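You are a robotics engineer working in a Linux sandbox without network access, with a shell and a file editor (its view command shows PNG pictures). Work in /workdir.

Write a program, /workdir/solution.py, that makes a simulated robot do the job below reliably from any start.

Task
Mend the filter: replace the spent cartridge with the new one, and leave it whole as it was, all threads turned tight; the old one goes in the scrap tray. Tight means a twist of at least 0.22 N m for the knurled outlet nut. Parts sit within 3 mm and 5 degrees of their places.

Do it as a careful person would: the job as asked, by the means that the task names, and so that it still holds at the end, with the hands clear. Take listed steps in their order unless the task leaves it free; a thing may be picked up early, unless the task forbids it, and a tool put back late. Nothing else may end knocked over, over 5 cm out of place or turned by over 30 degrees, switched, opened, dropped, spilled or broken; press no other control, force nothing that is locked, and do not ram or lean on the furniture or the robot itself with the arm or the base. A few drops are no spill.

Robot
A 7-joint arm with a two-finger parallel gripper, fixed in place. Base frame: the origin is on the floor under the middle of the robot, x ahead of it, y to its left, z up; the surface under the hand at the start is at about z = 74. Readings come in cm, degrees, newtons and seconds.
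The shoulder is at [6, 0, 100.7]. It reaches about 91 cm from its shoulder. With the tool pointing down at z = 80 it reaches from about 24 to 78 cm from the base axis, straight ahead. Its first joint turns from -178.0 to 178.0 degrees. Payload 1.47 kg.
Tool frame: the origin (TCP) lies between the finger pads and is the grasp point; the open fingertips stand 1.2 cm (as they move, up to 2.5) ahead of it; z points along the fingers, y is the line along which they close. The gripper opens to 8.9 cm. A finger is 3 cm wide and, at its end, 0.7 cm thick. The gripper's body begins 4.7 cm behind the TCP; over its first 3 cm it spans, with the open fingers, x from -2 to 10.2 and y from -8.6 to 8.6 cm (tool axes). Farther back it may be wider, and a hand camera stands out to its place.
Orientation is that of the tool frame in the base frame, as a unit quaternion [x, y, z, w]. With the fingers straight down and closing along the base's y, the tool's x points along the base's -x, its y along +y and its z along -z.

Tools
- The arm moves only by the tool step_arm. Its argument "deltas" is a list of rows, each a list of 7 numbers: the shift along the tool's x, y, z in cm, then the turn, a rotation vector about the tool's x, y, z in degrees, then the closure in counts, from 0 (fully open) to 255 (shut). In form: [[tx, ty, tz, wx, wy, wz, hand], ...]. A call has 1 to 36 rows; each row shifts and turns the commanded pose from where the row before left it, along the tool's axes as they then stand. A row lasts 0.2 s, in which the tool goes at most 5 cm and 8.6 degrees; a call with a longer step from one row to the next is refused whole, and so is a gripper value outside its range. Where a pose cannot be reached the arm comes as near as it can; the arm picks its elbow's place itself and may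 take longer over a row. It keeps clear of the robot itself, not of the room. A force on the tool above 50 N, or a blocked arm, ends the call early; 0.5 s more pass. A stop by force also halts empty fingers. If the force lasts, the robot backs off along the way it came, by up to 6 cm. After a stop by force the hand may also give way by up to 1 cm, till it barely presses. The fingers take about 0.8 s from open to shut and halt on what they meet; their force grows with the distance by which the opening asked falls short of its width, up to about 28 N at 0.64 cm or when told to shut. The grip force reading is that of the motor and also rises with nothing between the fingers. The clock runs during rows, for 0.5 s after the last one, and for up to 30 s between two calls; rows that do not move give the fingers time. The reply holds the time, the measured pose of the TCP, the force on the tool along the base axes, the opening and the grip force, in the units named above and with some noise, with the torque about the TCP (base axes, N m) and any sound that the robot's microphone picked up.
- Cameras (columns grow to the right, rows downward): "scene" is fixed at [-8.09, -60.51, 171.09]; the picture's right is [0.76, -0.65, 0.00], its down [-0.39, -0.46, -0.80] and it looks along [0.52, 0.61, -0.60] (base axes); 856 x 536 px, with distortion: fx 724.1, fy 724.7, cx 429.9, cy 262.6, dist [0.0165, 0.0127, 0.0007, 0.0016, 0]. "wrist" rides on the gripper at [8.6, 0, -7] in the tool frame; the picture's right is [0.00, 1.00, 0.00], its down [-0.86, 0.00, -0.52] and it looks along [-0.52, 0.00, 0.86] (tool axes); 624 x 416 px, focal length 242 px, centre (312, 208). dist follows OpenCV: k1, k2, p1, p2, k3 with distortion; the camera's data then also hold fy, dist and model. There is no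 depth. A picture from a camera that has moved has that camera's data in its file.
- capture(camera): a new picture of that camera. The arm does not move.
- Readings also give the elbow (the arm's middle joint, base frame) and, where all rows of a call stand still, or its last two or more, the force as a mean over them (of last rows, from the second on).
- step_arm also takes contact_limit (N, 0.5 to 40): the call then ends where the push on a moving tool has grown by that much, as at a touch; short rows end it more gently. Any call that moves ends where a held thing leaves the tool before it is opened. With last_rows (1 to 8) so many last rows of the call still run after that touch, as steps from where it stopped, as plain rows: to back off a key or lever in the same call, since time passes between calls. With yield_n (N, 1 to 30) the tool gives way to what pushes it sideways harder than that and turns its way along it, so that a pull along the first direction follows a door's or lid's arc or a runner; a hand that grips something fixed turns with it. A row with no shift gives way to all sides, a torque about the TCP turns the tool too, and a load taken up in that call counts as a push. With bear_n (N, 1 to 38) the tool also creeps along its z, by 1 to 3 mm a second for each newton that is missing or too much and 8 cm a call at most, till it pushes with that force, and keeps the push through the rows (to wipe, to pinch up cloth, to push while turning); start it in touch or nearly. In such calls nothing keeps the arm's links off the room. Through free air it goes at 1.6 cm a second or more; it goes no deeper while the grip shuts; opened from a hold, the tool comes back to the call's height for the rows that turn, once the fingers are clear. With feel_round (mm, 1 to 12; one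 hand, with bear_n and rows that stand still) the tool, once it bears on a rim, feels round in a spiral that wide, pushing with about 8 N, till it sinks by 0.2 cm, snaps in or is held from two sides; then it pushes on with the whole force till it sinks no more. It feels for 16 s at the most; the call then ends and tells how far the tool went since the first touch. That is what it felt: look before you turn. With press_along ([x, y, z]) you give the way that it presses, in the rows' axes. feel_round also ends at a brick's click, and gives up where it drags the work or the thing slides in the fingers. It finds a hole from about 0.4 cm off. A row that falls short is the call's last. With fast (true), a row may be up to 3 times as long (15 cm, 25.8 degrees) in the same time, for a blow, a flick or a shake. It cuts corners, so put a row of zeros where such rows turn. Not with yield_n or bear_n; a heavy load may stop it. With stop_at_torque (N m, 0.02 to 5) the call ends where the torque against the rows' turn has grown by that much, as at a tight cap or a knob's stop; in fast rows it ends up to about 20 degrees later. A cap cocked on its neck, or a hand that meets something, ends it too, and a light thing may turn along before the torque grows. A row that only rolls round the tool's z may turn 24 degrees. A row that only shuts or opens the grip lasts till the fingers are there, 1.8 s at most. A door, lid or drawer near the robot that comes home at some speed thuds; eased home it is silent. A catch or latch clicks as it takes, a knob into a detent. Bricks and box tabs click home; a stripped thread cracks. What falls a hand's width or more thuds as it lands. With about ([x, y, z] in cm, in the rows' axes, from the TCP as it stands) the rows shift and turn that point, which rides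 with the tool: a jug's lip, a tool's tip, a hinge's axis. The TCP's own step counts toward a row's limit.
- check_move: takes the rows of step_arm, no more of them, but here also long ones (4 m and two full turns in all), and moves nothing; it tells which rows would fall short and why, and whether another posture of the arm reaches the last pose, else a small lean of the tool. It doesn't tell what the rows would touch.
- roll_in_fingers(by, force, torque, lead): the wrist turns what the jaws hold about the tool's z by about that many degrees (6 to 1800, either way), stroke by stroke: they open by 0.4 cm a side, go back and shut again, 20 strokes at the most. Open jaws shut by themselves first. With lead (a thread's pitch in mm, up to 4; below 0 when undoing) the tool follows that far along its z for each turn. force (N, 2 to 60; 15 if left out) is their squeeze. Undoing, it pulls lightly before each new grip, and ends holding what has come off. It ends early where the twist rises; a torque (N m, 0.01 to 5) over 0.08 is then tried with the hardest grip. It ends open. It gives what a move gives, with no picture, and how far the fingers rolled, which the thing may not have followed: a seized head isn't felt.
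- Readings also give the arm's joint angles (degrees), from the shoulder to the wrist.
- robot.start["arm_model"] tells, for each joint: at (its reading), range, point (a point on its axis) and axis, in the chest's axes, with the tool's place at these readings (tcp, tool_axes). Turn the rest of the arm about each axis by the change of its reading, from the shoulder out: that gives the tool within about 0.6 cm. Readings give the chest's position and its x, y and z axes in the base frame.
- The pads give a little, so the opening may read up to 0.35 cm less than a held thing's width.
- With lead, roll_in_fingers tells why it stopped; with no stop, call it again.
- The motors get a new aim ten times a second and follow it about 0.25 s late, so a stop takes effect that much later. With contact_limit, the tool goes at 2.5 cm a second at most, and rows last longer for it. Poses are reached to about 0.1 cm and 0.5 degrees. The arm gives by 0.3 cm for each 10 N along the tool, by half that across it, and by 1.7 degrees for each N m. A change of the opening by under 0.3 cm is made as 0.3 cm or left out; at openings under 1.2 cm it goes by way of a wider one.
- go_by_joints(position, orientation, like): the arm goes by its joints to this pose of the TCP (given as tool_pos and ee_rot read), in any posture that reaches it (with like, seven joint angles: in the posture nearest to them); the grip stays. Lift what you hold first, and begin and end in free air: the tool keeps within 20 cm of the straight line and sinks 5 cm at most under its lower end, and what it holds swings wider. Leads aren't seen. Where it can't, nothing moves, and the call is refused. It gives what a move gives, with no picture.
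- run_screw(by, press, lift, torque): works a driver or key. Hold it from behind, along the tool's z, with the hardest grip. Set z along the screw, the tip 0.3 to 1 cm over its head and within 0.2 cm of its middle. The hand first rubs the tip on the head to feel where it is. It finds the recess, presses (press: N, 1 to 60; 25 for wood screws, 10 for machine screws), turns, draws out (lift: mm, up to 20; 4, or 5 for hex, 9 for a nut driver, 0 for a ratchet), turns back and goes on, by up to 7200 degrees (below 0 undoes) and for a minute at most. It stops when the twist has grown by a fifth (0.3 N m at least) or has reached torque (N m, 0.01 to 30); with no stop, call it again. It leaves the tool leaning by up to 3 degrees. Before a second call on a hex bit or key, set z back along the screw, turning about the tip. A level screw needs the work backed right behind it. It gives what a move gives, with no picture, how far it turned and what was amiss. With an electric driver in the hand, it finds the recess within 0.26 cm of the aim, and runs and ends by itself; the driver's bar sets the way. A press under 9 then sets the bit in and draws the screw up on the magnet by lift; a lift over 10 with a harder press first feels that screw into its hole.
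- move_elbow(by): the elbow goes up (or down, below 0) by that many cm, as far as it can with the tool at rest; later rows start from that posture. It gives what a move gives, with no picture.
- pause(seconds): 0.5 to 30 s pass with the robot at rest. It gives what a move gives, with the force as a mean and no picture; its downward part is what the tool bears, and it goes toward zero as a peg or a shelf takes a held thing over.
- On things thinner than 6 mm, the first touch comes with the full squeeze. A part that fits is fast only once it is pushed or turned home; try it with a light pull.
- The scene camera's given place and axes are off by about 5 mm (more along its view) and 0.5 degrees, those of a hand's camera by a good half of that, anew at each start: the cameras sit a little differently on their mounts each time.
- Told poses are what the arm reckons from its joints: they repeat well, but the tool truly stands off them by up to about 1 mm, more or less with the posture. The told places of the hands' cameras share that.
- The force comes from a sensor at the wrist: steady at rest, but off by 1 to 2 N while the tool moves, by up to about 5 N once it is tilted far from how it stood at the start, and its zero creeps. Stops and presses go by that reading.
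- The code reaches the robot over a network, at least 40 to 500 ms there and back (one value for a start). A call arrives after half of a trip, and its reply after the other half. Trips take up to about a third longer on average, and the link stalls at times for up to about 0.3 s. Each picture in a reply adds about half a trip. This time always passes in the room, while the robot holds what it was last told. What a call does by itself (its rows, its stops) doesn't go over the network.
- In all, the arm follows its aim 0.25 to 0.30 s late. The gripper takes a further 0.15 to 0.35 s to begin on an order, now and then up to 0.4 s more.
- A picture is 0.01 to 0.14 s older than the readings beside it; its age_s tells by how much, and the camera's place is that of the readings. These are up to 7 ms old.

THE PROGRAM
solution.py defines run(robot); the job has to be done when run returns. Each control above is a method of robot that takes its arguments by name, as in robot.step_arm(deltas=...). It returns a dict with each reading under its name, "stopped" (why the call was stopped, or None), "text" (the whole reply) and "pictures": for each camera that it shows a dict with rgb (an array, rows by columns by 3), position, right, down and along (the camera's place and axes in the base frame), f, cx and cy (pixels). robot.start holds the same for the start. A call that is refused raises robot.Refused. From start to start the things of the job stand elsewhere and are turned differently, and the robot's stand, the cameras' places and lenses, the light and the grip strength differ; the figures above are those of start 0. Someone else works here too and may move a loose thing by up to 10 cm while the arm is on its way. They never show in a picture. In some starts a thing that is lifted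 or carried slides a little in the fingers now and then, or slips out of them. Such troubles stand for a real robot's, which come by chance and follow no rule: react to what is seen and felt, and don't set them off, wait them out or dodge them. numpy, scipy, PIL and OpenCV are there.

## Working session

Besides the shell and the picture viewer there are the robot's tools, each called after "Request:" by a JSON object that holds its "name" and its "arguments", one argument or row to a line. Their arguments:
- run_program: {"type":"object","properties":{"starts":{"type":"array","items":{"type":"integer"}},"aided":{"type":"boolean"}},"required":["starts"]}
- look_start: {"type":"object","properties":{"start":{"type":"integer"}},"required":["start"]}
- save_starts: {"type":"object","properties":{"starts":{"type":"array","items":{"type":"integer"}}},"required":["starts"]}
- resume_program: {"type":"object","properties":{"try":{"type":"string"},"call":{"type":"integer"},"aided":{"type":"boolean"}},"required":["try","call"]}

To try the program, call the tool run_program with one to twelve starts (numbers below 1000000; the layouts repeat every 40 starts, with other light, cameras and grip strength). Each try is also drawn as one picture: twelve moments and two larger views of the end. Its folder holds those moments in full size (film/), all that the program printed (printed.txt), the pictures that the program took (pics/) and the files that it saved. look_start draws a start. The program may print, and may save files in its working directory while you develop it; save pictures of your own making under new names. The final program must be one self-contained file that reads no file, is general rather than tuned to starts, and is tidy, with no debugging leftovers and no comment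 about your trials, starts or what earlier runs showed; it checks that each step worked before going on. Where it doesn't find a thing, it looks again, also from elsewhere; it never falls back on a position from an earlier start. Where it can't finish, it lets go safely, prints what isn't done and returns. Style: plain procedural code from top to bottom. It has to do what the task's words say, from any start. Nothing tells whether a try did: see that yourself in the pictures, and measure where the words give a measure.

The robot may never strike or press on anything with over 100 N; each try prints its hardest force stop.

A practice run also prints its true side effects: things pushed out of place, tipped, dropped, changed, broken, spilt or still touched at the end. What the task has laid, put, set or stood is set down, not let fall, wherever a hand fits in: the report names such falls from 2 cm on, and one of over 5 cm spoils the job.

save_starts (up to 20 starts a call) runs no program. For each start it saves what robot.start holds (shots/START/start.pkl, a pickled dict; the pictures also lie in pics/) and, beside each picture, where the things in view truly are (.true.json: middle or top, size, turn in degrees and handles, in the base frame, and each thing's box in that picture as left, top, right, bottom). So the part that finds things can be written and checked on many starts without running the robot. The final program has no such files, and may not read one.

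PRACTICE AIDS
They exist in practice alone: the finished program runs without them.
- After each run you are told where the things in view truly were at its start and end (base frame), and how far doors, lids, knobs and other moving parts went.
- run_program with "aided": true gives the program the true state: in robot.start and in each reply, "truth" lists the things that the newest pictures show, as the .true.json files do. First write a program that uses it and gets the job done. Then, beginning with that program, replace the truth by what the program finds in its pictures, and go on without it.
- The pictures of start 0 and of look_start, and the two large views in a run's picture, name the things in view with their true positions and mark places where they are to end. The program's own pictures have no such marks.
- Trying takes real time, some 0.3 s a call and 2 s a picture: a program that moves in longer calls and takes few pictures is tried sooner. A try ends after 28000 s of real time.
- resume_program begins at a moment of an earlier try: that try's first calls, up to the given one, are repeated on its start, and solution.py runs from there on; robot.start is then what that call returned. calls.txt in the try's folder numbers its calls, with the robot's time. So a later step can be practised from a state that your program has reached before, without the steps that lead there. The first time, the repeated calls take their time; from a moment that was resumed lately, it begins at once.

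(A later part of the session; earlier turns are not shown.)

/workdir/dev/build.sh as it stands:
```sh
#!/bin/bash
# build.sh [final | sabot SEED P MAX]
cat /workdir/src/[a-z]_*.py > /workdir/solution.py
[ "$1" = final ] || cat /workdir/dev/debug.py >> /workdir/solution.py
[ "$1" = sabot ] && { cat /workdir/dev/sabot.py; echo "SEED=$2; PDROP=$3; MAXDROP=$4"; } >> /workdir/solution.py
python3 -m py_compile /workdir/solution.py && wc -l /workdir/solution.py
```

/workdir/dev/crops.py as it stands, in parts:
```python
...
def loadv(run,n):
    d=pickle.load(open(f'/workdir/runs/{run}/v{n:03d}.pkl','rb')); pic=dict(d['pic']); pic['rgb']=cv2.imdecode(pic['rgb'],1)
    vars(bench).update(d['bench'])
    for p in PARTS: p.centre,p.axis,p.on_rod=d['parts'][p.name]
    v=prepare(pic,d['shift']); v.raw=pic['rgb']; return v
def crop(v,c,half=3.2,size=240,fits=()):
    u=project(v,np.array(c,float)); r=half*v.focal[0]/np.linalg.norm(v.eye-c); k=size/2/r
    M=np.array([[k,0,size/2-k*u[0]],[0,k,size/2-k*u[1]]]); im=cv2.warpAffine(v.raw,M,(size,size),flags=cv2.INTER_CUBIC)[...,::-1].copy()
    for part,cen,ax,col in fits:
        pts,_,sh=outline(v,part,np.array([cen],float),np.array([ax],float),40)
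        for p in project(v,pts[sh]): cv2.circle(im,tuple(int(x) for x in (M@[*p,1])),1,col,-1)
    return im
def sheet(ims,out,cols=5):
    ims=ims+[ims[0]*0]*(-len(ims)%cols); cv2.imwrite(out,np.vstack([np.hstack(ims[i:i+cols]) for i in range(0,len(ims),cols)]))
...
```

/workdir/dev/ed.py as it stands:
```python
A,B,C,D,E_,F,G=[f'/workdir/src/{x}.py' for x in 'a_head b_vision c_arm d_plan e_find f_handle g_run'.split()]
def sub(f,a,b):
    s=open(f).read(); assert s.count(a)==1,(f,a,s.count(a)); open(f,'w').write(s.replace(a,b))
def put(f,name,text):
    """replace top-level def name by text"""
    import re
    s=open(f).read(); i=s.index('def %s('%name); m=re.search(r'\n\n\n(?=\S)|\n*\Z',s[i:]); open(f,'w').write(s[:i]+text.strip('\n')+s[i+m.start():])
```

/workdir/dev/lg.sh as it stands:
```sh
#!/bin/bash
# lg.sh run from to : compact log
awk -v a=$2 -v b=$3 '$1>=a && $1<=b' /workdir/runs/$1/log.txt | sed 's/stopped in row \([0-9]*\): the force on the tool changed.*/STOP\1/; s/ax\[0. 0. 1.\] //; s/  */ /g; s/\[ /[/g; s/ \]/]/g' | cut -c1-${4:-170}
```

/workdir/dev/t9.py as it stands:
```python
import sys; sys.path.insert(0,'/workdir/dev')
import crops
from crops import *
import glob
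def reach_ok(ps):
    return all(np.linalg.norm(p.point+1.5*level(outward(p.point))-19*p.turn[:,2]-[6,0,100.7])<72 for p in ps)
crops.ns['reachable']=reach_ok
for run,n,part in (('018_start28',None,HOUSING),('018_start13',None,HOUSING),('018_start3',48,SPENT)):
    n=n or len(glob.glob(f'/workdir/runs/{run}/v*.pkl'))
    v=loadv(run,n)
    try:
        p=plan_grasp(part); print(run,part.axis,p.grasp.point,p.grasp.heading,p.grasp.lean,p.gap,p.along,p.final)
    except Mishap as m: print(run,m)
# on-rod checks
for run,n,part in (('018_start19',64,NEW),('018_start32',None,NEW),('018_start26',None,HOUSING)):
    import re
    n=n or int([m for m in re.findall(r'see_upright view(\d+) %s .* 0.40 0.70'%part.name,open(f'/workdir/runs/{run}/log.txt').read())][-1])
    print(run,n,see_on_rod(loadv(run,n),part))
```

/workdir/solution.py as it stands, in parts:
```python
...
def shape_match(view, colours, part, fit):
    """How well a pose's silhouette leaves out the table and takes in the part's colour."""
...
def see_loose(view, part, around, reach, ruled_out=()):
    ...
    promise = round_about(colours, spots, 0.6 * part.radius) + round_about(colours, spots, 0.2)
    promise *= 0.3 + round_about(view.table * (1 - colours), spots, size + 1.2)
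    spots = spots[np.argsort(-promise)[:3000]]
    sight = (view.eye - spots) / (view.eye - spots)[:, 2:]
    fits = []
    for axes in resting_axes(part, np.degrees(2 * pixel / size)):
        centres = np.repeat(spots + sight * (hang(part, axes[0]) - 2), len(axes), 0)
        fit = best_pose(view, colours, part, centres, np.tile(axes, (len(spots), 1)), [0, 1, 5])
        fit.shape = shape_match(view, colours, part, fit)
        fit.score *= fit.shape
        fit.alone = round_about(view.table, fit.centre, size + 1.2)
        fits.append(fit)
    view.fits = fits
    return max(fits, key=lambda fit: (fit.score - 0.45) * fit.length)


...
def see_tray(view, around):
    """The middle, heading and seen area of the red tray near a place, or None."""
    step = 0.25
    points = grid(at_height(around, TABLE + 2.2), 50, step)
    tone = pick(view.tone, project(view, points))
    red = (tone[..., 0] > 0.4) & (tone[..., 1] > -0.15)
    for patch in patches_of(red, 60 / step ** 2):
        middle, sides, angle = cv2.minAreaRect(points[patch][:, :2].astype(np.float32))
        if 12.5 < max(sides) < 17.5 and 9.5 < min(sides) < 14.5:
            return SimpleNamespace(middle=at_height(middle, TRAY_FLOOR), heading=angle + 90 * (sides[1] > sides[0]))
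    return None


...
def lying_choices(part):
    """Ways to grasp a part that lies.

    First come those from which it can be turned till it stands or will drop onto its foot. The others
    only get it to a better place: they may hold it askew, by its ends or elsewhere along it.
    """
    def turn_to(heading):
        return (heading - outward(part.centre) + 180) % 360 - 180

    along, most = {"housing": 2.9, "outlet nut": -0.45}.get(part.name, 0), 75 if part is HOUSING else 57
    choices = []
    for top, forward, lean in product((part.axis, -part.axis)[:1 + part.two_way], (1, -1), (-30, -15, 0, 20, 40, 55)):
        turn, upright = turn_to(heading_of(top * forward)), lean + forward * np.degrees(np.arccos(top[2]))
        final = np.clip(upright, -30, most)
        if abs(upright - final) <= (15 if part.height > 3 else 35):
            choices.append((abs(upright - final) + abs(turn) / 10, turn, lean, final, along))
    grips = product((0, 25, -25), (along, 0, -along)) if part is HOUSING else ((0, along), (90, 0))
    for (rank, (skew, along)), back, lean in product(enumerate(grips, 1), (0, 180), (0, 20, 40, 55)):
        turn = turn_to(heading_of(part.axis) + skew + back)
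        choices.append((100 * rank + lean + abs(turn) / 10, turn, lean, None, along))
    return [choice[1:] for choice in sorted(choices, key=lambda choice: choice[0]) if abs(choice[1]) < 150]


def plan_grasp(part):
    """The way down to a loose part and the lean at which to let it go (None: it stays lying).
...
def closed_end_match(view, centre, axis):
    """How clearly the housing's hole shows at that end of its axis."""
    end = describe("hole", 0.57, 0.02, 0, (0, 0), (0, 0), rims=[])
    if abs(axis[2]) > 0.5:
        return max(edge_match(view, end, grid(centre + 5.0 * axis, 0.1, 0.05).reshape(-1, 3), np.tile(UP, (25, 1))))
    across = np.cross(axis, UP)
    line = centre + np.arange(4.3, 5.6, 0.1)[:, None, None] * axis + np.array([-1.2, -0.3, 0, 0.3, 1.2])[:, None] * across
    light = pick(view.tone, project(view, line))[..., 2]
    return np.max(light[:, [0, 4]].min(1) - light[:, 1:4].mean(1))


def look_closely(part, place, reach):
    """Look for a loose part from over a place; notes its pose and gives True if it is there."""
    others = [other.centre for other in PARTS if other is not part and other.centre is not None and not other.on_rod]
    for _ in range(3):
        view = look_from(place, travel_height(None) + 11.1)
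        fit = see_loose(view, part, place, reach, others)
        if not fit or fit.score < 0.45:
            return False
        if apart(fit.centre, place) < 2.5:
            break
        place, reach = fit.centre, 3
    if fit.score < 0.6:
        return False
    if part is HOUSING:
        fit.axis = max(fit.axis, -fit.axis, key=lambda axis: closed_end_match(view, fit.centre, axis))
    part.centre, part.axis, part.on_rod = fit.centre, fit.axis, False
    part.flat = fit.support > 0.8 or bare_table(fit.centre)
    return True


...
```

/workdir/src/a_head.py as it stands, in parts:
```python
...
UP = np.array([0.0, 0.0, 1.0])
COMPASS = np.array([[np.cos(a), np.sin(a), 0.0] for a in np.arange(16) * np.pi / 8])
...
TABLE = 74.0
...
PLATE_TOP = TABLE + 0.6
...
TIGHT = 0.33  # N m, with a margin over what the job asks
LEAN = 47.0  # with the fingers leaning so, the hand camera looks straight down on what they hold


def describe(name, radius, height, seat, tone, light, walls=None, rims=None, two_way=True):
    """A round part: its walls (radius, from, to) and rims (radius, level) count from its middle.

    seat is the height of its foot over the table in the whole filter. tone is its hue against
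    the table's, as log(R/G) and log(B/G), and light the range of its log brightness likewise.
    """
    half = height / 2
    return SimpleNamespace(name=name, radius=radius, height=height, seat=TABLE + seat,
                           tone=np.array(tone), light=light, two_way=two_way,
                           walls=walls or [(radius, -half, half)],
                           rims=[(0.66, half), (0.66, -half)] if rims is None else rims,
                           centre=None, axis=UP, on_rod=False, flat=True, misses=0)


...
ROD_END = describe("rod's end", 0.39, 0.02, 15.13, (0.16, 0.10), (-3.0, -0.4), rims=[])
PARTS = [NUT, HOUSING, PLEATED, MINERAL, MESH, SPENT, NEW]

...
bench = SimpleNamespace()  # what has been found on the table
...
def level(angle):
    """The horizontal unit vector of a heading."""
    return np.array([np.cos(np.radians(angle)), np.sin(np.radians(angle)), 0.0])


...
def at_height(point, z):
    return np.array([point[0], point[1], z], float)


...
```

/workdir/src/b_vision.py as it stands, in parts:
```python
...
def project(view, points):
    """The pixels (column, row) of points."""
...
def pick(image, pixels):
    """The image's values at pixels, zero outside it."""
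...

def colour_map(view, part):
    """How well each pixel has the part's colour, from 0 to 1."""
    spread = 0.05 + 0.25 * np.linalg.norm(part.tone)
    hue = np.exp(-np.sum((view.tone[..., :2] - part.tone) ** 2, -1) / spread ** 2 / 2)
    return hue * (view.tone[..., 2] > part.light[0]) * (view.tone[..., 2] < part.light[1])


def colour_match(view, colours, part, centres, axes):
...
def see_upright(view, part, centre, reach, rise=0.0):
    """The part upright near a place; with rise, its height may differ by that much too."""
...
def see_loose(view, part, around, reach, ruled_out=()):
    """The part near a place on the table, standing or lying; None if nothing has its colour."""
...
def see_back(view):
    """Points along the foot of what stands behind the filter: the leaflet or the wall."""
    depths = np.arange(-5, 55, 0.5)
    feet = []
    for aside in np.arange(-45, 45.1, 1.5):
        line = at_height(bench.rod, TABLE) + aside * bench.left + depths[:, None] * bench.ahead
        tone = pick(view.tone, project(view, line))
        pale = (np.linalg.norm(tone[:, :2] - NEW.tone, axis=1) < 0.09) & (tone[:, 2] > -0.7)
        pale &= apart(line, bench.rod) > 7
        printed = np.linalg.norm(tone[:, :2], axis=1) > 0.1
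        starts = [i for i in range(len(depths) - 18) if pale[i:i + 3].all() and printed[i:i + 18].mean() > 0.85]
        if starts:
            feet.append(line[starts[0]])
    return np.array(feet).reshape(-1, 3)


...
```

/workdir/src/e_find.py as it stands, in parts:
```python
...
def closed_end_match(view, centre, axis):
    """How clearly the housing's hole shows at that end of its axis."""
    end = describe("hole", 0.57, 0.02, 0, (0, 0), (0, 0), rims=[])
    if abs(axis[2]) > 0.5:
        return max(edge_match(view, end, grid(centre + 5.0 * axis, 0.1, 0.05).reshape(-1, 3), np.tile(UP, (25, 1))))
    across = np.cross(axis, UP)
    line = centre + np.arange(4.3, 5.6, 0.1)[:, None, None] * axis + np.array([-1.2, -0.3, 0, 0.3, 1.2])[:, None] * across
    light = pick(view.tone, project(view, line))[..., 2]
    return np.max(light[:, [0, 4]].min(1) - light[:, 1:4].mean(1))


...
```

View /tmp/s.png

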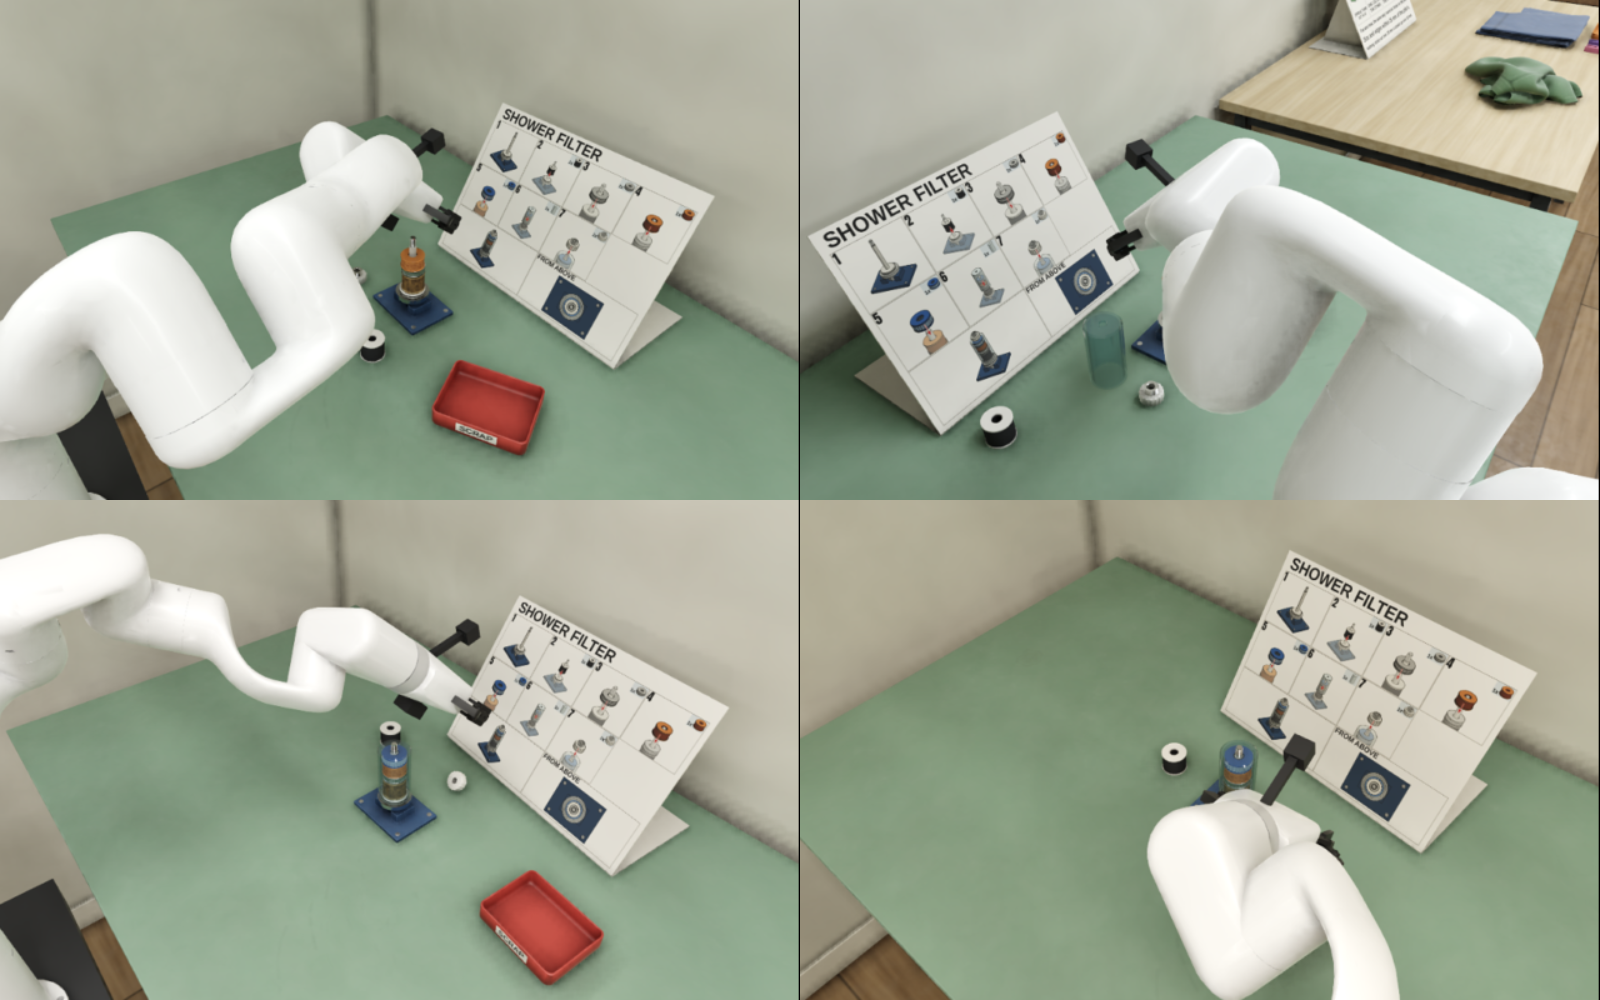

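View /tmp/s2.png

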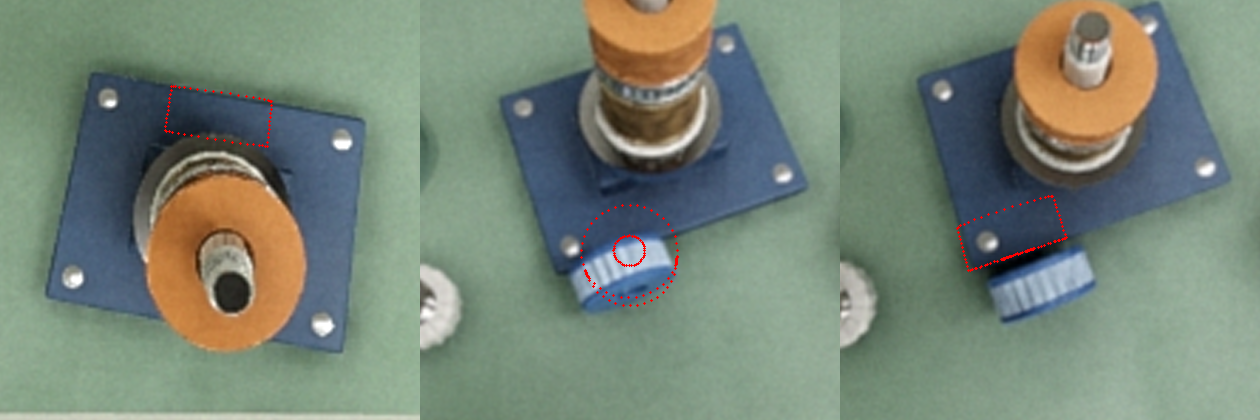

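```bash
cd /workdir/dev && cat > t13.py <<'E'
import sys,re,glob; sys.path.insert(0,'/workdir/dev')
from crops import *
np.set_printoptions(precision=2,suppress=True,linewidth=170)
def st(v,pts):
    t=pick(v.tone,project(v,pts)).reshape(-1,3); return np.r_[np.median(t,0),np.percentile(t[:,2],[10,90])]
for run in sorted(glob.glob('/workdir/runs/017_*'))+sorted(glob.glob('/workdir/runs/016_*')):
    run=run.split('/')[-1]; txt=open(f'/workdir/runs/{run}/log.txt').read()
    m=re.search(r'see_loose view(\d+) pleated ring .*fit\[([^]]*)\]',txt)
    if not m: continue
    v=loadv(run,int(m[1])); c=np.array(m[2].split(),float)
    top=st(v,np.concatenate([c+.85*UP+r*COMPASS for r in (1.1,1.4,1.7)]))
    n=int(re.search(r'see_upright view(\d+) pleated ring \[.* 0.40 0.[67]0',txt)[1]); w=loadv(run,n)
    pl=st(w,np.concatenate([at_height(bench.rod,PLATE_TOP)+r*COMPASS for r in (4.0,4.2)]))
    print(run[4:],'top',top,'plate',pl)
for run,n,c,ax in (('019_start26',19,[60.2,-17.7,76.1],level(2)),('019_start10',22,[52.1,14.8,76.1],level(-56))):
    v=loadv(run,n); s=np.cross(ax,UP); a=np.linspace(-1,1,30)[:,None]
    for h in (-.7,-.3,0,.3,.7): print(run,h,st(v,np.array(c)+h*ax+2.04*(np.sin(a)*s+np.cos(a)*UP)))
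E
python3 t13.py
```

```text
start41 top [-0.29  0.55 -0.42 -0.46 -0.38] plate [-0.05  0.39 -0.59 -1.01 -0.53]
start43 top [-0.23  0.53 -0.35 -0.39 -0.3 ] plate [-0.03  0.38 -0.49 -0.99 -0.36]
start44 top [-0.28  0.58 -0.46 -0.5  -0.45] plate [-0.04  0.37 -0.64 -0.93 -0.6 ]
start45 top [-0.24  0.54 -0.31 -0.37 -0.26] plate [-0.04  0.38 -0.5  -1.02 -0.31]
start46 top [-0.26  0.52 -0.39 -0.41 -0.36] plate [-0.05  0.37 -0.61 -0.9  -0.54]
start47 top [-0.24  0.52 -0.33 -0.38 -0.27] plate [-0.04  0.38 -0.5  -0.93 -0.29]
start48 top [-0.24  0.54 -0.29 -0.33 -0.24] plate [-0.04  0.38 -0.51 -0.94 -0.31]
start49 top [-0.28  0.56 -0.38 -0.43 -0.36] plate [-0.05  0.39 -0.57 -0.89 -0.52]
start50 top [-0.28  0.57 -0.39 -0.41 -0.35] plate [-0.05  0.39 -0.58 -0.95 -0.5 ]
start57 top [-0.28  0.56 -0.38 -0.4  -0.34] plate [-0.06  0.4  -0.62 -0.93 -0.52]
start67 top [-0.24  0.54 -0.36 -0.4  -0.29] plate [-0.05  0.38 -0.5  -0.98 -0.31]
start72 top [-0.25  0.57 -0.38 -0.41 -0.32] plate [-0.04  0.4  -0.55 -1.   -0.41]
start1 top [-0.27  0.54 -0.39 -0.41 -0.35] plate [-0.05  0.39 -0.58 -0.96 -0.54]
start11 top [-0.24  0.54 -0.36 -0.38 -0.31] plate [-0.05  0.4  -0.46 -0.95 -0.32]
start17 top [-0.26  0.58 -0.39 -0.43 -0.36] plate [-0.04  0.4  -0.62 -1.   -0.56]
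start2 top [-0.26  0.54 -0.37 -0.4  -0.33] plate [-0.05  0.38 -0.62 -0.98 -0.55]
start20 top [-0.24  0.54 -0.37 -0.4  -0.33] plate [-0.03  0.37 -0.49 -0.96 -0.35]
start21 top [-0.23  0.53 -0.38 -0.44 -0.32] plate [-0.04  0.39 -0.61 -1.02 -0.53]
start25 top [-0.24  0.57 -0.3  -0.36 -0.23] plate [-0.04  0.38 -0.52 -1.07 -0.28]
start30 top [-0.24  0.54 -0.31 -0.34 -0.25] plate [-0.04  0.38 -0.52 -0.96 -0.3 ]
start32 top [-0.25  0.58 -0.36 -0.41 -0.32] plate [-0.03  0.38 -0.54 -0.98 -0.39]
start34 top [-0.24  0.54 -0.32 -0.36 -0.27] plate [-0.04  0.37 -0.52 -0.97 -0.33]
019_start26 -0.7 [-0.07  0.25 -0.27 -0.39 -0.2 ]
019_start26 -0.3 [ 0.03  0.26  0.01 -0.23  0.13]
019_start26 0 [ 0.04  0.23  0.07 -0.18  0.16]
019_start26 0.3 [ 0.05  0.22  0.08 -0.19  0.16]
019_start26 0.7 [-0.    0.31 -0.03 -0.3   0.07]
019_start10 -0.7 [-0.19  0.46 -0.37 -0.89 -0.22]
019_start10 -0.3 [ 0.06  0.25  0.14 -0.12  0.25]
019_start10 0 [ 0.06  0.25  0.15 -0.06  0.25]
019_start10 0.3 [ 0.06  0.24  0.17 -0.1   0.26]
019_start10 0.7 [-0.13  0.44 -0.36 -0.81 -0.17]
```

```bash
cd /workdir/dev && cat > /tmp/e3.py <<'E'
from ed import *
s=open(A).read()
i=s.index('def describe('); j=s.index('PARTS = [')
s=s[:i]+'''def describe(name, radius, height, seat, colours, walls=None, rims=None, two_way=True):
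    """A round part: its walls (radius, from, to) and rims (radius, level) count from its middle.

    seat is the height of its foot over the table in the whole filter. A colour is taken against the
    table's: log(R/G), log(B/G), their spread, and the least and the greatest log brightness.
    """
    half = height / 2
    return SimpleNamespace(name=name, radius=radius, height=height, seat=TABLE + seat, colours=colours,
                           two_way=two_way, walls=walls or [(radius, -half, half)],
                           rims=[(0.66, half), (0.66, -half)] if rims is None else rims,
                           centre=None, axis=UP, on_rod=False, flat=True, misses=0)


NUT = describe("outlet nut", 1.7, 2.3, 14.1, [(*GREY, 0.1, -0.9, 0.7)], two_way=False,
               walls=[(1.7, -1.15, 0.2), (0.95, 0.25, 1.15)], rims=[(0.55, 1.15), (0.45, -1.15)])
HOUSING = describe("housing", 2.75, 10.2, 3.9, [(-0.06, 0.06, 0.07, -0.7, -0.08)], two_way=False,
                   walls=[(2.75, -5.1, 4.9)], rims=[])
PLEATED = describe("pleated ring", 2.04, 1.7, 11.7, [(-0.25, 0.55, 0.12, -1.4, 0.3), (0.04, 0.25, 0.07, -0.3, 0.6)])
MINERAL = describe("mineral ring", 2.04, 2.2, 9.5, [(0.57, -0.38, 0.22, -1.2, 0.3)])
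MESH = describe("mesh ring", 2.04, 1.3, 8.2, [(*GREY, 0.1, -1.1, 0.5)])
SPENT = describe("spent cartridge", 2.04, 3.6, 4.6, [(0.30, -0.14, 0.13, -1.5, 0.3)])
NEW = describe("new cartridge", 2.04, 3.6, 4.6, [(*GREY, 0.1, -2.5, 0.7)])
ROD_END = describe("rod's end", 0.39, 0.02, 15.13, [(*GREY, 0.1, -3.0, -0.4)], rims=[])
'''+s[j:]
s=s.replace('''LEAN = 47.0''','''GREY = (0.16, 0.10)  # the hue of white, grey and black against the table's
LEAN = 47.0''')
open(A,'w').write(s)
put(B,'colour_map','''
def colour_map(view, part):
    """How well each pixel has one of the part's colours, from 0 to 1."""
    hue, light = view.tone[..., :2], view.tone[..., 2]
    return np.max([np.exp(-np.sum((hue - [red, blue]) ** 2, -1) / spread ** 2 / 2) * (light > least) * (light < most)
                   for red, blue, spread, least, most in part.colours], axis=0)
''')
sub(B,'tone[:, :2] - NEW.tone','tone[:, :2] - GREY')
sub(E_,'describe("hole", 0.57, 0.02, 0, (0, 0), (0, 0), rims=[])','describe("hole", 0.57, 0.02, 0, [], rims=[])')
E
PYTHONPATH=. python3 /tmp/e3.py; grep -n "\.tone\b" ../src/*.py | grep -v view.tone; cat > t14.py <<'E'
# redo logged fits of one part with the present code
import sys,re,glob; sys.path.insert(0,'/workdir/dev')
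from crops import *
np.set_printoptions(precision=2,suppress=True,linewidth=170)
part={p.name:p for p in PARTS}[sys.argv[1]]; rows=[]
for run in sys.argv[2:]:
    for m in re.finditer(r'see_(loose|upright) view(\d+) %s \[([^]]*)\] (\S+)( 0\.\d+| 1\.\d+)?.* -> fit\[([^]]*)\] ax\[([^]]*)\] s(\S+) sup(\S+) hue(\S+)'%part.name,open(f'/workdir/runs/{run}/log.txt').read()):
        v=loadv(run,int(m[2])); a=np.array(m[3].split(),float); c=np.array(m[6].split(),float)
        f=see_loose(v,part,a,float(m[4])) if m[1]=='loose' else see_upright(v,part,a,float(m[4]),float(m[5] or 0))
        if f is None: print(run,m[2],'None was',m[8]); continue
        d=np.linalg.norm(f.centre-c); rows.append((float(m[8]),f.score,float(m[10]),f.hue,d))
        if d>.12 or abs(f.score-float(m[8]))>.06: print(run,m[1],m[2],'was',c,m[8],m[10],'now',f.centre,f.axis,'%.2f %.2f'%(f.score,f.hue),flush=True)
print(len(rows),np.percentile(rows,[0,10,50],axis=0))
E
(python3 t14.py "pleated ring" 017_start41 017_start43 017_start44 017_start45 017_start46 017_start47 019_start26 > /tmp/a.txt 2>&1 & timeout 500 python3 t14.py "pleated ring" 017_start48 017_start49 017_start50 017_start57 017_start67 017_start72 019_start10 > /tmp/b.txt 2>&1; wait); cut -c1-170 /tmp/a.txt | head -20;  cut -c1-170 /tmp/b.txt | head -30
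```

```text
017_start41 upright 18 was [49.02 21.1  91.45] 0.78 0.80 now [49.02 21.1  91.45] [0. 0. 1.] 0.60 0.36
017_start41 upright 18 was [49.02 21.1  91.48] 0.78 0.80 now [49.02 21.1  91.48] [0. 0. 1.] 0.60 0.36
017_start44 upright 18 was [53.75 22.82 91.42] 0.81 0.80 now [53.75 22.82 91.42] [0. 0. 1.] 0.71 0.43
017_start44 upright 18 was [53.75 22.81 91.48] 0.82 0.80 now [53.75 22.81 91.49] [0. 0. 1.] 0.73 0.43
017_start45 upright 18 was [59.08  8.   91.41] 0.85 0.61 now [59.07  8.   91.41] [0. 0. 1.] 0.78 0.45
019_start26 loose 18 was [ 61.38 -18.4   74.85] 0.48 0.63 now [ 60.63 -17.12  76.04] [0.99 0.14 0.  ] 0.53 0.63
019_start26 loose 19 was [ 62.59 -17.23  76.64] 0.65 0.61 now [ 60.39 -17.77  76.64] [-1.   -0.02  0.  ] 0.75 0.42
019_start26 loose 20 was [ 66.77 -16.36  76.64] 0.53 0.66 now [ 60.3  -17.72  76.64] [ 1.   -0.06  0.  ] 0.69 0.53
019_start26 21 None was 0.64
019_start26 loose 22 was [ 69.73 -19.89  76.64] 0.53 0.49 now [ 60.46 -17.71  76.64] [1.   0.02 0.  ] 0.75 0.46
019_start26 23 None was 0.68
019_start26 upright 24 was [ 65.99 -20.75  88.64] 0.24 0.19 now [ 66.   -20.75  88.66] [0. 0. 1.] 0.11 0.03
019_start26 upright 24 was [ 66.53 -20.74  89.74] 0.31 0.34 now [ 66.28 -20.65  90.42] [0. 0. 1.] 0.11 0.07
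019_start26 loose 25 was [ 69.77 -18.68  76.64] 0.70 0.62 now [ 60.52 -17.78  76.64] [1.   0.04 0.  ] 0.51 0.29
019_start26 loose 26 was [ 69.78 -18.65  76.64] 0.70 0.59 now [ 60.53 -17.75  76.64] [1.   0.04 0.  ] 0.50 0.30
019_start26 loose 27 was [ 69.79 -20.28  76.64] 0.75 0.57 now [ 60.53 -17.78  76.64] [1.   0.04 0.  ] 0.51 0.32
019_start26 upright 28 was [ 65.91 -20.81  88.31] 0.20 0.12 now [ 65.88 -20.84  88.19] [0. 0. 1.] 0.11 0.01
019_start26 upright 28 was [ 66.18 -20.72  90.3 ] 0.26 0.31 now [ 66.19 -20.71  90.3 ] [0. 0. 1.] 0.10 0.05
019_start26 loose 29 was [ 69.77 -20.85  76.64] 0.64 0.53 now [ 64.24 -25.33  76.64] [-0.1  1.   0. ] 0.50 0.49
019_start26 upright 30 was [ 66.48 -20.82  88.8 ] 0.27 0.22 now [ 65.95 -20.77  88.31] [0. 0. 1.] 0.13 0.03
017_start49 upright 18 was [49.93 13.07 91.36] 0.84 0.72 now [49.93 13.07 91.36] [0. 0. 1.] 0.71 0.40
017_start49 upright 18 was [49.93 13.07 91.39] 0.84 0.72 now [49.93 13.07 91.39] [0. 0. 1.] 0.71 0.41
019_start10 loose 22 was [63.14 14.11 76.04] 0.55 0.66 now [52.17 14.81 76.04] [-0.56  0.83  0.  ] 0.76 0.49
019_start10 loose 23 was [63.69 13.89 76.64] 0.59 0.66 now [65.04 13.95 76.64] [-0.07  1.    0.  ] 0.31 0.18
019_start10 loose 24 was [67.83  5.3  76.04] 0.56 0.71 now [52.16 14.99 76.04] [-0.55  0.83  0.  ] 0.76 0.60
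019_start10 loose 25 was [68.71 12.01 76.04] 0.37 0.51 now [51.76 15.3  76.04] [-0.2   0.98  0.  ] 0.46 0.47
019_start10 loose 26 was [66.49  7.01 74.85] 0.51 0.64 now [52.32 15.65 74.85] [0. 0. 1.] 0.62 0.46
019_start10 loose 27 was [67.47  5.27 76.04] 0.65 0.78 now [51.4  14.66 76.04] [-0.63  0.78  0.  ] 0.56 0.51
019_start10 loose 28 was [64.95 14.37 76.04] 0.56 0.50 now [52.24 14.61 76.04] [-0.55  0.84  0.  ] 0.74 0.73
019_start10 loose 29 was [69.45  8.92 76.04] 0.64 0.51 now [66.17  6.01 76.04] [-0.06  1.    0.  ] 0.40 0.28
019_start10 loose 30 was [68.86 13.95 76.04] 0.47 0.44 now [69.55  6.7  76.04] [0.96 0.29 0.  ] 0.18 0.15
019_start10 loose 31 was [83.38 -8.34 76.04] 0.43 0.33 now [69.69  4.2  76.04] [-1.   -0.05  0.  ] 0.25 0.18
019_start10 loose 32 was [67.04  4.11 76.04] 0.54 0.72 now [51.36 14.19 76.04] [-0.9   0.43  0.  ] 0.48 0.36
019_start10 loose 33 was [69.46  7.34 76.64] 0.59 0.60 now [68.24  6.46 76.64] [-0.21  0.98  0.  ] 0.27 0.13
019_start10 loose 34 was [69.53 10.33 76.64] 0.63 0.58 now [68.8   5.6  76.64] [-0.54  0.84  0.  ] 0.25 0.14
019_start10 35 None was 0.74
019_start10 upright 36 was [66.34  8.96 88.27] 0.21 0.11 now [66.02  8.86 85.31] [0. 0. 1.] 0.18 0.00
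019_start10 upright 36 was [66.37  8.93 88.63] 0.25 0.15 now [66.38  8.8  88.76] [0. 0. 1.] 0.14 0.03
019_start10 upright 36 was [66.42  8.89 89.23] 0.33 0.24 now [66.43  8.89 89.25] [0. 0. 1.] 0.14 0.04
019_start10 37 None was 0.64
019_start10 upright 38 was [66.35  8.78 88.21] 0.21 0.10 now [66.03  8.87 85.29] [0. 0. 1.] 0.18 0.00
019_start10 upright 38 was [66.36  8.9  88.43] 0.26 0.15 now [66.36  8.91 88.5 ] [0. 0. 1.] 0.14 0.02
019_start10 upright 38 was [66.39  9.11 89.56] 0.32 0.27 now [66.44  8.85 89.29] [0. 0. 1.] 0.15 0.05
019_start10 39 None was 0.66
019_start10 40 None was 0.66
019_start10 upright 41 was [66.26  9.12 88.39] 0.23 0.14 now [66.    8.88 85.29] [0. 0. 1.] 0.18 0.00
019_start10 upright 41 was [66.38  8.92 88.9 ] 0.31 0.22 now [66.38  8.92 88.87] [0. 0. 1.] 0.15 0.04
019_start10 upright 41 was [66.39  8.71 89.38] 0.33 0.27 now [66.38  8.93 88.89] [0. 0. 1.] 0.14 0.03
019_start10 loose 42 was [69.59 10.19 76.64] 0.69 0.65 now [69.57  4.61 76.64] [1.  0.1 0. ] 0.22 0.17
019_start10 upright 43 was [66.32  8.93 88.19] 0.20 0.10 now [66.02  8.85 85.31] [0. 0. 1.] 0.18 0.00
```

```bash
cd /workdir/dev && python3 - <<'E'
import sys,re,glob; sys.path.insert(0,'/workdir/dev')
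from crops import *
np.set_printoptions(precision=2,suppress=True,linewidth=170)
def st(v,pts):
    t=pick(v.tone,project(v,pts)).reshape(-1,3); return np.r_[np.median(t,0),np.percentile(t[:,2],[10,90])]
ims=[]
for run in sorted(glob.glob('/workdir/runs/017_*')):
    run=run.split('/')[-1]; txt=open(f'/workdir/runs/{run}/log.txt').read(); seen=set(); out=[]
    for n,c in re.findall(r'see_upright view(\d+) pleated ring .*fit\[([^]]*)\]',txt):
        if n in seen: continue
        seen.add(n); v=loadv(run,int(n)); c=np.array(c.split(),float)
        out.append(str(st(v,np.concatenate([c+.85*UP+r*COMPASS for r in (1.1,1.4,1.7)]))[:3]))
        if run.endswith(('41','49')): ims.append(crop(v,c,4,200))
    print(run[9:],*out)
sheet(ims,'/tmp/s.png',5)
E
```

```text
41 [-0.29  0.61 -0.61] [-0.17  0.56 -1.23] [-0.07  0.47 -0.6 ] [-0.19  0.57 -1.3 ] [-0.29  0.61 -0.61]
43 [-0.28  0.61 -0.6 ] [-0.2   0.57 -1.13] [-0.17  0.52 -0.75] [-0.19  0.56 -1.26] [-0.28  0.6  -0.62]
44 [-0.29  0.6  -0.62] [-0.16  0.55 -1.15] [-0.08  0.47 -0.69] [-0.17  0.55 -1.2 ] [-0.29  0.61 -0.64]
45 [-0.3   0.62 -0.71] [-0.21  0.57 -1.34] [-0.17  0.53 -0.85] [-0.2   0.58 -1.35] [-0.29  0.62 -0.69]
46 [-0.27  0.55 -0.54] [-0.18  0.54 -1.16] [-0.17  0.51 -0.82] [-0.18  0.55 -1.2 ] [-0.27  0.55 -0.55]
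47 [-0.29  0.6  -0.59] [-0.21  0.58 -1.  ] [-0.17  0.51 -0.65] [-0.21  0.58 -1.14] [-0.3  0.6 -0.6]
48 [-0.29  0.6  -0.61] [-0.22  0.58 -1.13] [-0.19  0.54 -0.81] [-0.22  0.59 -1.17] [-0.29  0.6  -0.62]
49 [-0.29  0.61 -0.58] [-0.18  0.56 -1.18] [-0.11  0.5  -0.65] [-0.18  0.57 -1.18] [-0.29  0.61 -0.6 ]
50 [-0.29  0.61 -0.64] [-0.2   0.56 -1.26] [-0.18  0.54 -0.87] [-0.19  0.56 -1.22] [-0.29  0.6  -0.62]
57 [-0.28  0.6  -0.61] [-0.18  0.58 -1.18] [-0.16  0.56 -0.87] [-0.17  0.58 -1.28] [-0.28  0.6  -0.62]
67 [-0.29  0.61 -0.63] [-0.22  0.58 -1.18] [-0.16  0.53 -0.69] [-0.22  0.58 -1.23] [-0.29  0.61 -0.64]
72 [-0.3   0.64 -0.69] [-0.21  0.6  -1.21] [-0.14  0.56 -0.81] [-0.23  0.6  -1.22] [-0.3   0.63 -0.69]
```

```bash
cd /workdir/dev && PYTHONPATH=. python3 -c "
from ed import *
sub(A,'(-0.25, 0.55, 0.12, -1.4, 0.3)','(-0.22, 0.55, 0.13, -1.7, 0.3)')"
(python3 t14.py "pleated ring" 017_start41 017_start43 017_start44 017_start45 017_start46 017_start47 019_start26 > /tmp/a.txt 2>&1 & timeout 500 python3 t14.py "pleated ring" 017_start48 017_start49 017_start50 017_start57 017_start67 017_start72 019_start10 > /tmp/b.txt 2>&1; wait); grep -hv "019.*upright\|None" /tmp/a.txt /tmp/b.txt | sed 's/was.*now//; s/  */ /g' | awk '{k=$1; if (k ~ /019/ && ++n[k]>9) next; print}' | cut -c1-120
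```

```text
019_start26 loose 18 [ 60.63 -17.12 76.04] [0.99 0.14 0. ] 0.52 0.67
019_start26 loose 19 [ 60.39 -17.76 76.64] [1. 0.02 0. ] 0.80 0.46
019_start26 loose 20 [ 60.3 -17.72 76.64] [ 1. -0.06 0. ] 0.69 0.57
019_start26 loose 21 [ 66.92 -16.06 76.64] [-0.08 1. 0. ] 0.34 0.20
019_start26 loose 22 [ 60.46 -17.71 76.64] [1. 0.02 0. ] 0.79 0.49
019_start26 loose 23 [ 69.77 -19.87 76.64] [1. 0.02 0. ] 0.39 0.23
019_start26 loose 25 [ 60.52 -17.78 76.64] [1. 0.04 0. ] 0.52 0.30
019_start26 loose 26 [ 60.53 -17.75 76.64] [1. 0.04 0. ] 0.51 0.32
019_start26 loose 27 [ 60.53 -17.78 76.64] [1. 0.04 0. ] 0.53 0.33
103 [[0.19 0.12 0. 0. 0. ]
 [0.26 0.17 0.2 0.05 0. ]
 [0.84 0.84 0.72 0.81 0.01]]
019_start10 loose 22 [52.17 14.81 76.04] [-0.56 0.83 0. ] 0.76 0.54
019_start10 loose 23 [64.99 13.79 76.64] [0.03 1. 0. ] 0.44 0.31
019_start10 loose 24 [52.16 14.99 76.04] [-0.55 0.83 0. ] 0.76 0.63
019_start10 loose 25 [51.76 15.3 76.04] [-0.2 0.98 0. ] 0.46 0.47
019_start10 loose 26 [52.32 15.65 74.85] [0. 0. 1.] 0.61 0.45
019_start10 loose 27 [51.4 14.66 76.04] [-0.63 0.78 0. ] 0.55 0.52
019_start10 loose 28 [52.24 14.61 76.04] [-0.55 0.84 0. ] 0.74 0.74
019_start10 loose 29 [66.02 6.42 76.04] [-0.18 0.98 0. ] 0.45 0.31
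019_start10 loose 30 [69.29 7.53 76.04] [0.96 0.29 0. ] 0.25 0.16
133 [[0.18 0.14 0. 0. 0. ]
 [0.27 0.18 0.16 0.05 0. ]
 [0.8 0.81 0.67 0.75 0.01]]
```

```bash
cd /workdir/dev && dev=1; ./lg.sh 019_start19 262 420 230 | grep -v "reachable\| move \|set_gap" | sed 's/([^)]*\])//; s/sup.*//' | head -40; grep -h TRUTH ../runs/019_start19/log.txt | tail -3
```

```text
 266.6 > free_hand 
 268.7 > put_aside outlet nut
 268.7 > locate outlet nut
 272.9 go_home -> [51.8 14.35 101.95] F[0. 0.6 -0.1] M-0.03 gap5.75/0 J[-83 54 117 133 -68 60 46] E-23 
 275.3 > look_closely outlet nut [51.72 14.42 74.] 12
 276.7 TRUTH knurled outlet nut [44.0, 26.3, 75.1] tilt 180 yaw -108.0
 276.7 see_loose view10 outlet nut [51.72 14.42 74.] 12  -> fit[50.3 4.17 75.46] ax[0.76 0.21 -0.62] s0.04 
 276.7 look_closely -> False
 283.3 see_loose view11 outlet nut [58.38 16.46 89.15] 62  -> fit[43.91 26.21 75.15] ax[0. 0. -1.] s0.65 
 288.4 see_loose view12 outlet nut [58.38 16.46 89.15] 62  -> fit[43.96 26.09 75.15] ax[0. 0. -1.] s0.89 
 288.4 > look_closely outlet nut [43.96 26.09 75.15] 3
 293.2 see_loose view13 outlet nut [43.96 26.09 75.15] 3  -> fit[43.95 26.13 75.15] ax[0. 0. -1.] s0.94 
 293.2 look_closely -> True
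 293.2 > pick_up outlet nut
 293.2 plan_grasp outlet nut -> plan pose[43.28 25.67 76.86] h35 l55 path1 gap5.0 final-30
 300.2 see_loose view14 outlet nut [43.95 26.13 75.15] 1.50 -> fit[43.97 26.11 75.15] ax[0. 0. -1.] s0.79 
 311.4 pick_up -> -30
 311.4 free_spot outlet nut -30 False -> [50.01 22.86 74.]
 311.4 > set_down [50.01 22.86 74.] 27.45 -30
 311.4 SABOTAGE outlet nut row 7
 317.2 > free_hand 
 319.3 > put_aside outlet nut
 319.3 > locate outlet nut
 322.9 go_home -> [51.81 14.36 102.] F[-0.1 0.5 -0.2] M-0.03 gap5.71/0 J[-83 54 117 133 -68 60 45] E-23 
 325.0 > look_closely outlet nut [50.28 23.87 74.] 12
 326.7 see_loose view15 outlet nut [50.28 23.87 74.] 12  -> fit[59.07 17.34 75.15] ax[0. 0. -1.] s0.00 
 326.7 look_closely -> False
 333.7 see_loose view16 outlet nut [58.38 16.46 89.15] 62  -> fit[80.75 24.72 75.46] ax[-0.74 0.25 -0.62] s0.38 
 339.5 see_loose view17 outlet nut [58.38 16.46 89.15] 62  -> fit[82.35 33.34 75.7] ax[-0.98 0.22 0.] s0.34 
 347.0 see_loose view18 outlet nut [58.38 16.46 89.15] 62  -> fit[81.27 26.05 75.7] ax[-0.9 0.44 0.] s0.37 
 352.8 see_loose view19 outlet nut [58.38 16.46 89.15] 62  -> fit[30.75 5.95 75.15] ax[0. 0. -1.] s0.83 
 352.8 > look_closely outlet nut [30.75 5.95 75.15] 3
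 357.9 see_loose view20 outlet nut [30.75 5.95 75.15] 3  -> fit[32.87 6.49 75.15] ax[0. 0. -1.] s0.06 
 357.9 look_closely -> False
 361.8 see_loose view21 outlet nut [58.38 16.46 89.15] 62  -> fit[80.88 24.51 75.46] ax[-0.76 0.2 -0.62] s0.36 
 368.1 see_loose view22 outlet nut [58.38 16.46 89.15] 62  -> fit[81.78 24.4 75.46] ax[-0.62 0.48 -0.62] s0.51 
 376.6 see_loose view23 outlet nut [58.38 16.46 89.15] 62  -> fit[19.16 70.22 75.7] ax[0.11 -0.99 0.] s0.34 
 386.1 see_loose view24 outlet nut [58.38 16.46 89.15] 62  -> fit[81.15 25.65 75.7] ax[-0.99 0.13 0.] s0.27 
 386.1 see_loose view25 outlet nut [58.38 16.46 89.15] 62  -> fit[69.26 34.14 75.15] s0.49 
 386.1 > look_closely outlet nut [69.26 34.14 75.15] 6
  276.7    TRUTH knurled outlet nut [44.0, 26.3, 75.1] tilt 180 yaw -108.0
```

```bash
cd /workdir/dev && cat > /tmp/e4.py <<'E'
from ed import *
sub(D,'''    grips = product((0, 25, -25), (along, 0, -along)) if part is HOUSING else ((0, along), (90, 0))
''','''    if part is HOUSING:
        grips = product((0, 25, -25), (along, 0, -along))
    else:
        grips = [(0, along)] + [(skew, 0) for skew in (90, 25, -25, 65, -65)]
''')
sub(B,'''        fit.shape = shape_match(view, colours, part, fit)
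        fit.score *= fit.shape
''','''        fit.score *= shape_match(view, colours, part, fit)
''')
sub(B,'''    view.fits = fits
''','')
sub(B,'The middle, heading and seen area of the red tray','The middle and heading of the red tray')
E
PYTHONPATH=. python3 /tmp/e4.py && cat >> t9.py <<'E'
for run,n,part in (('019_start35',None,NUT),('019_start26',20,PLEATED)):
    n=n or len(glob.glob(f'/workdir/runs/{run}/v*.pkl'))
    v=loadv(run,n)
    if part is PLEATED: part.centre,part.axis=np.array([60.3,-17.72,76.64]),level(2)
    try:
        p=plan_grasp(part); print(run,part.axis,p.grasp.point,p.grasp.heading,p.grasp.lean,p.gap,p.along,p.final)
    except Mishap as m: print(run,m)
E
python3 t9.py | tail -2; ./build.sh final; awk 'length>120{print FILENAME": "FNR": "length}' ../solution.py; python3 -m pyflakes ../solution.py 2>&1 | head
```

```text
019_start35 [ 0.77845593 -0.0980121  -0.62      ] [78.55217916 -3.75139277 77.0182925 ] 57.82389024698923 20 6.084627006123269 0 None
019_start26 [0.99939083 0.0348995  0.        ] [ 60.3        -17.72        77.65268808] -22.999999999999996 40 7.441902219173649 0 None
1324 /workdir/solution.py
../solution.py: 897: 122
python3.13: No module named pyflakes
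```

```bash
cd /workdir/dev && PYTHONPATH=. python3 - <<'E'
from ed import *
sub(E_,'''    line = centre + np.arange(4.3, 5.6, 0.1)[:, None, None] * axis + np.array([-1.2, -0.3, 0, 0.3, 1.2])[:, None] * across
''','''    row = centre + np.array([-1.2, -0.3, 0, 0.3, 1.2])[:, None] * np.cross(axis, UP)
    line = row + np.arange(4.3, 5.6, 0.1)[:, None, None] * axis
''')
sub(E_,'''    across = np.cross(axis, UP)
''','')
E
./build.sh sabot 2 0.2 6; sed -n '/^def closed_end_match/,/^def look_closely/p' ../solution.py
```

```text
1400 /workdir/solution.py
def closed_end_match(view, centre, axis):
    """How clearly the housing's hole shows at that end of its axis."""
    end = describe("hole", 0.57, 0.02, 0, [], rims=[])
    if abs(axis[2]) > 0.5:
        return max(edge_match(view, end, grid(centre + 5.0 * axis, 0.1, 0.05).reshape(-1, 3), np.tile(UP, (25, 1))))
    row = centre + np.array([-1.2, -0.3, 0, 0.3, 1.2])[:, None] * np.cross(axis, UP)
    line = row + np.arange(4.3, 5.6, 0.1)[:, None, None] * axis
    light = pick(view.tone, project(view, line))[..., 2]
    return np.max(light[:, [0, 4]].min(1) - light[:, 1:4].mean(1))


def look_closely(part, place, reach):
```

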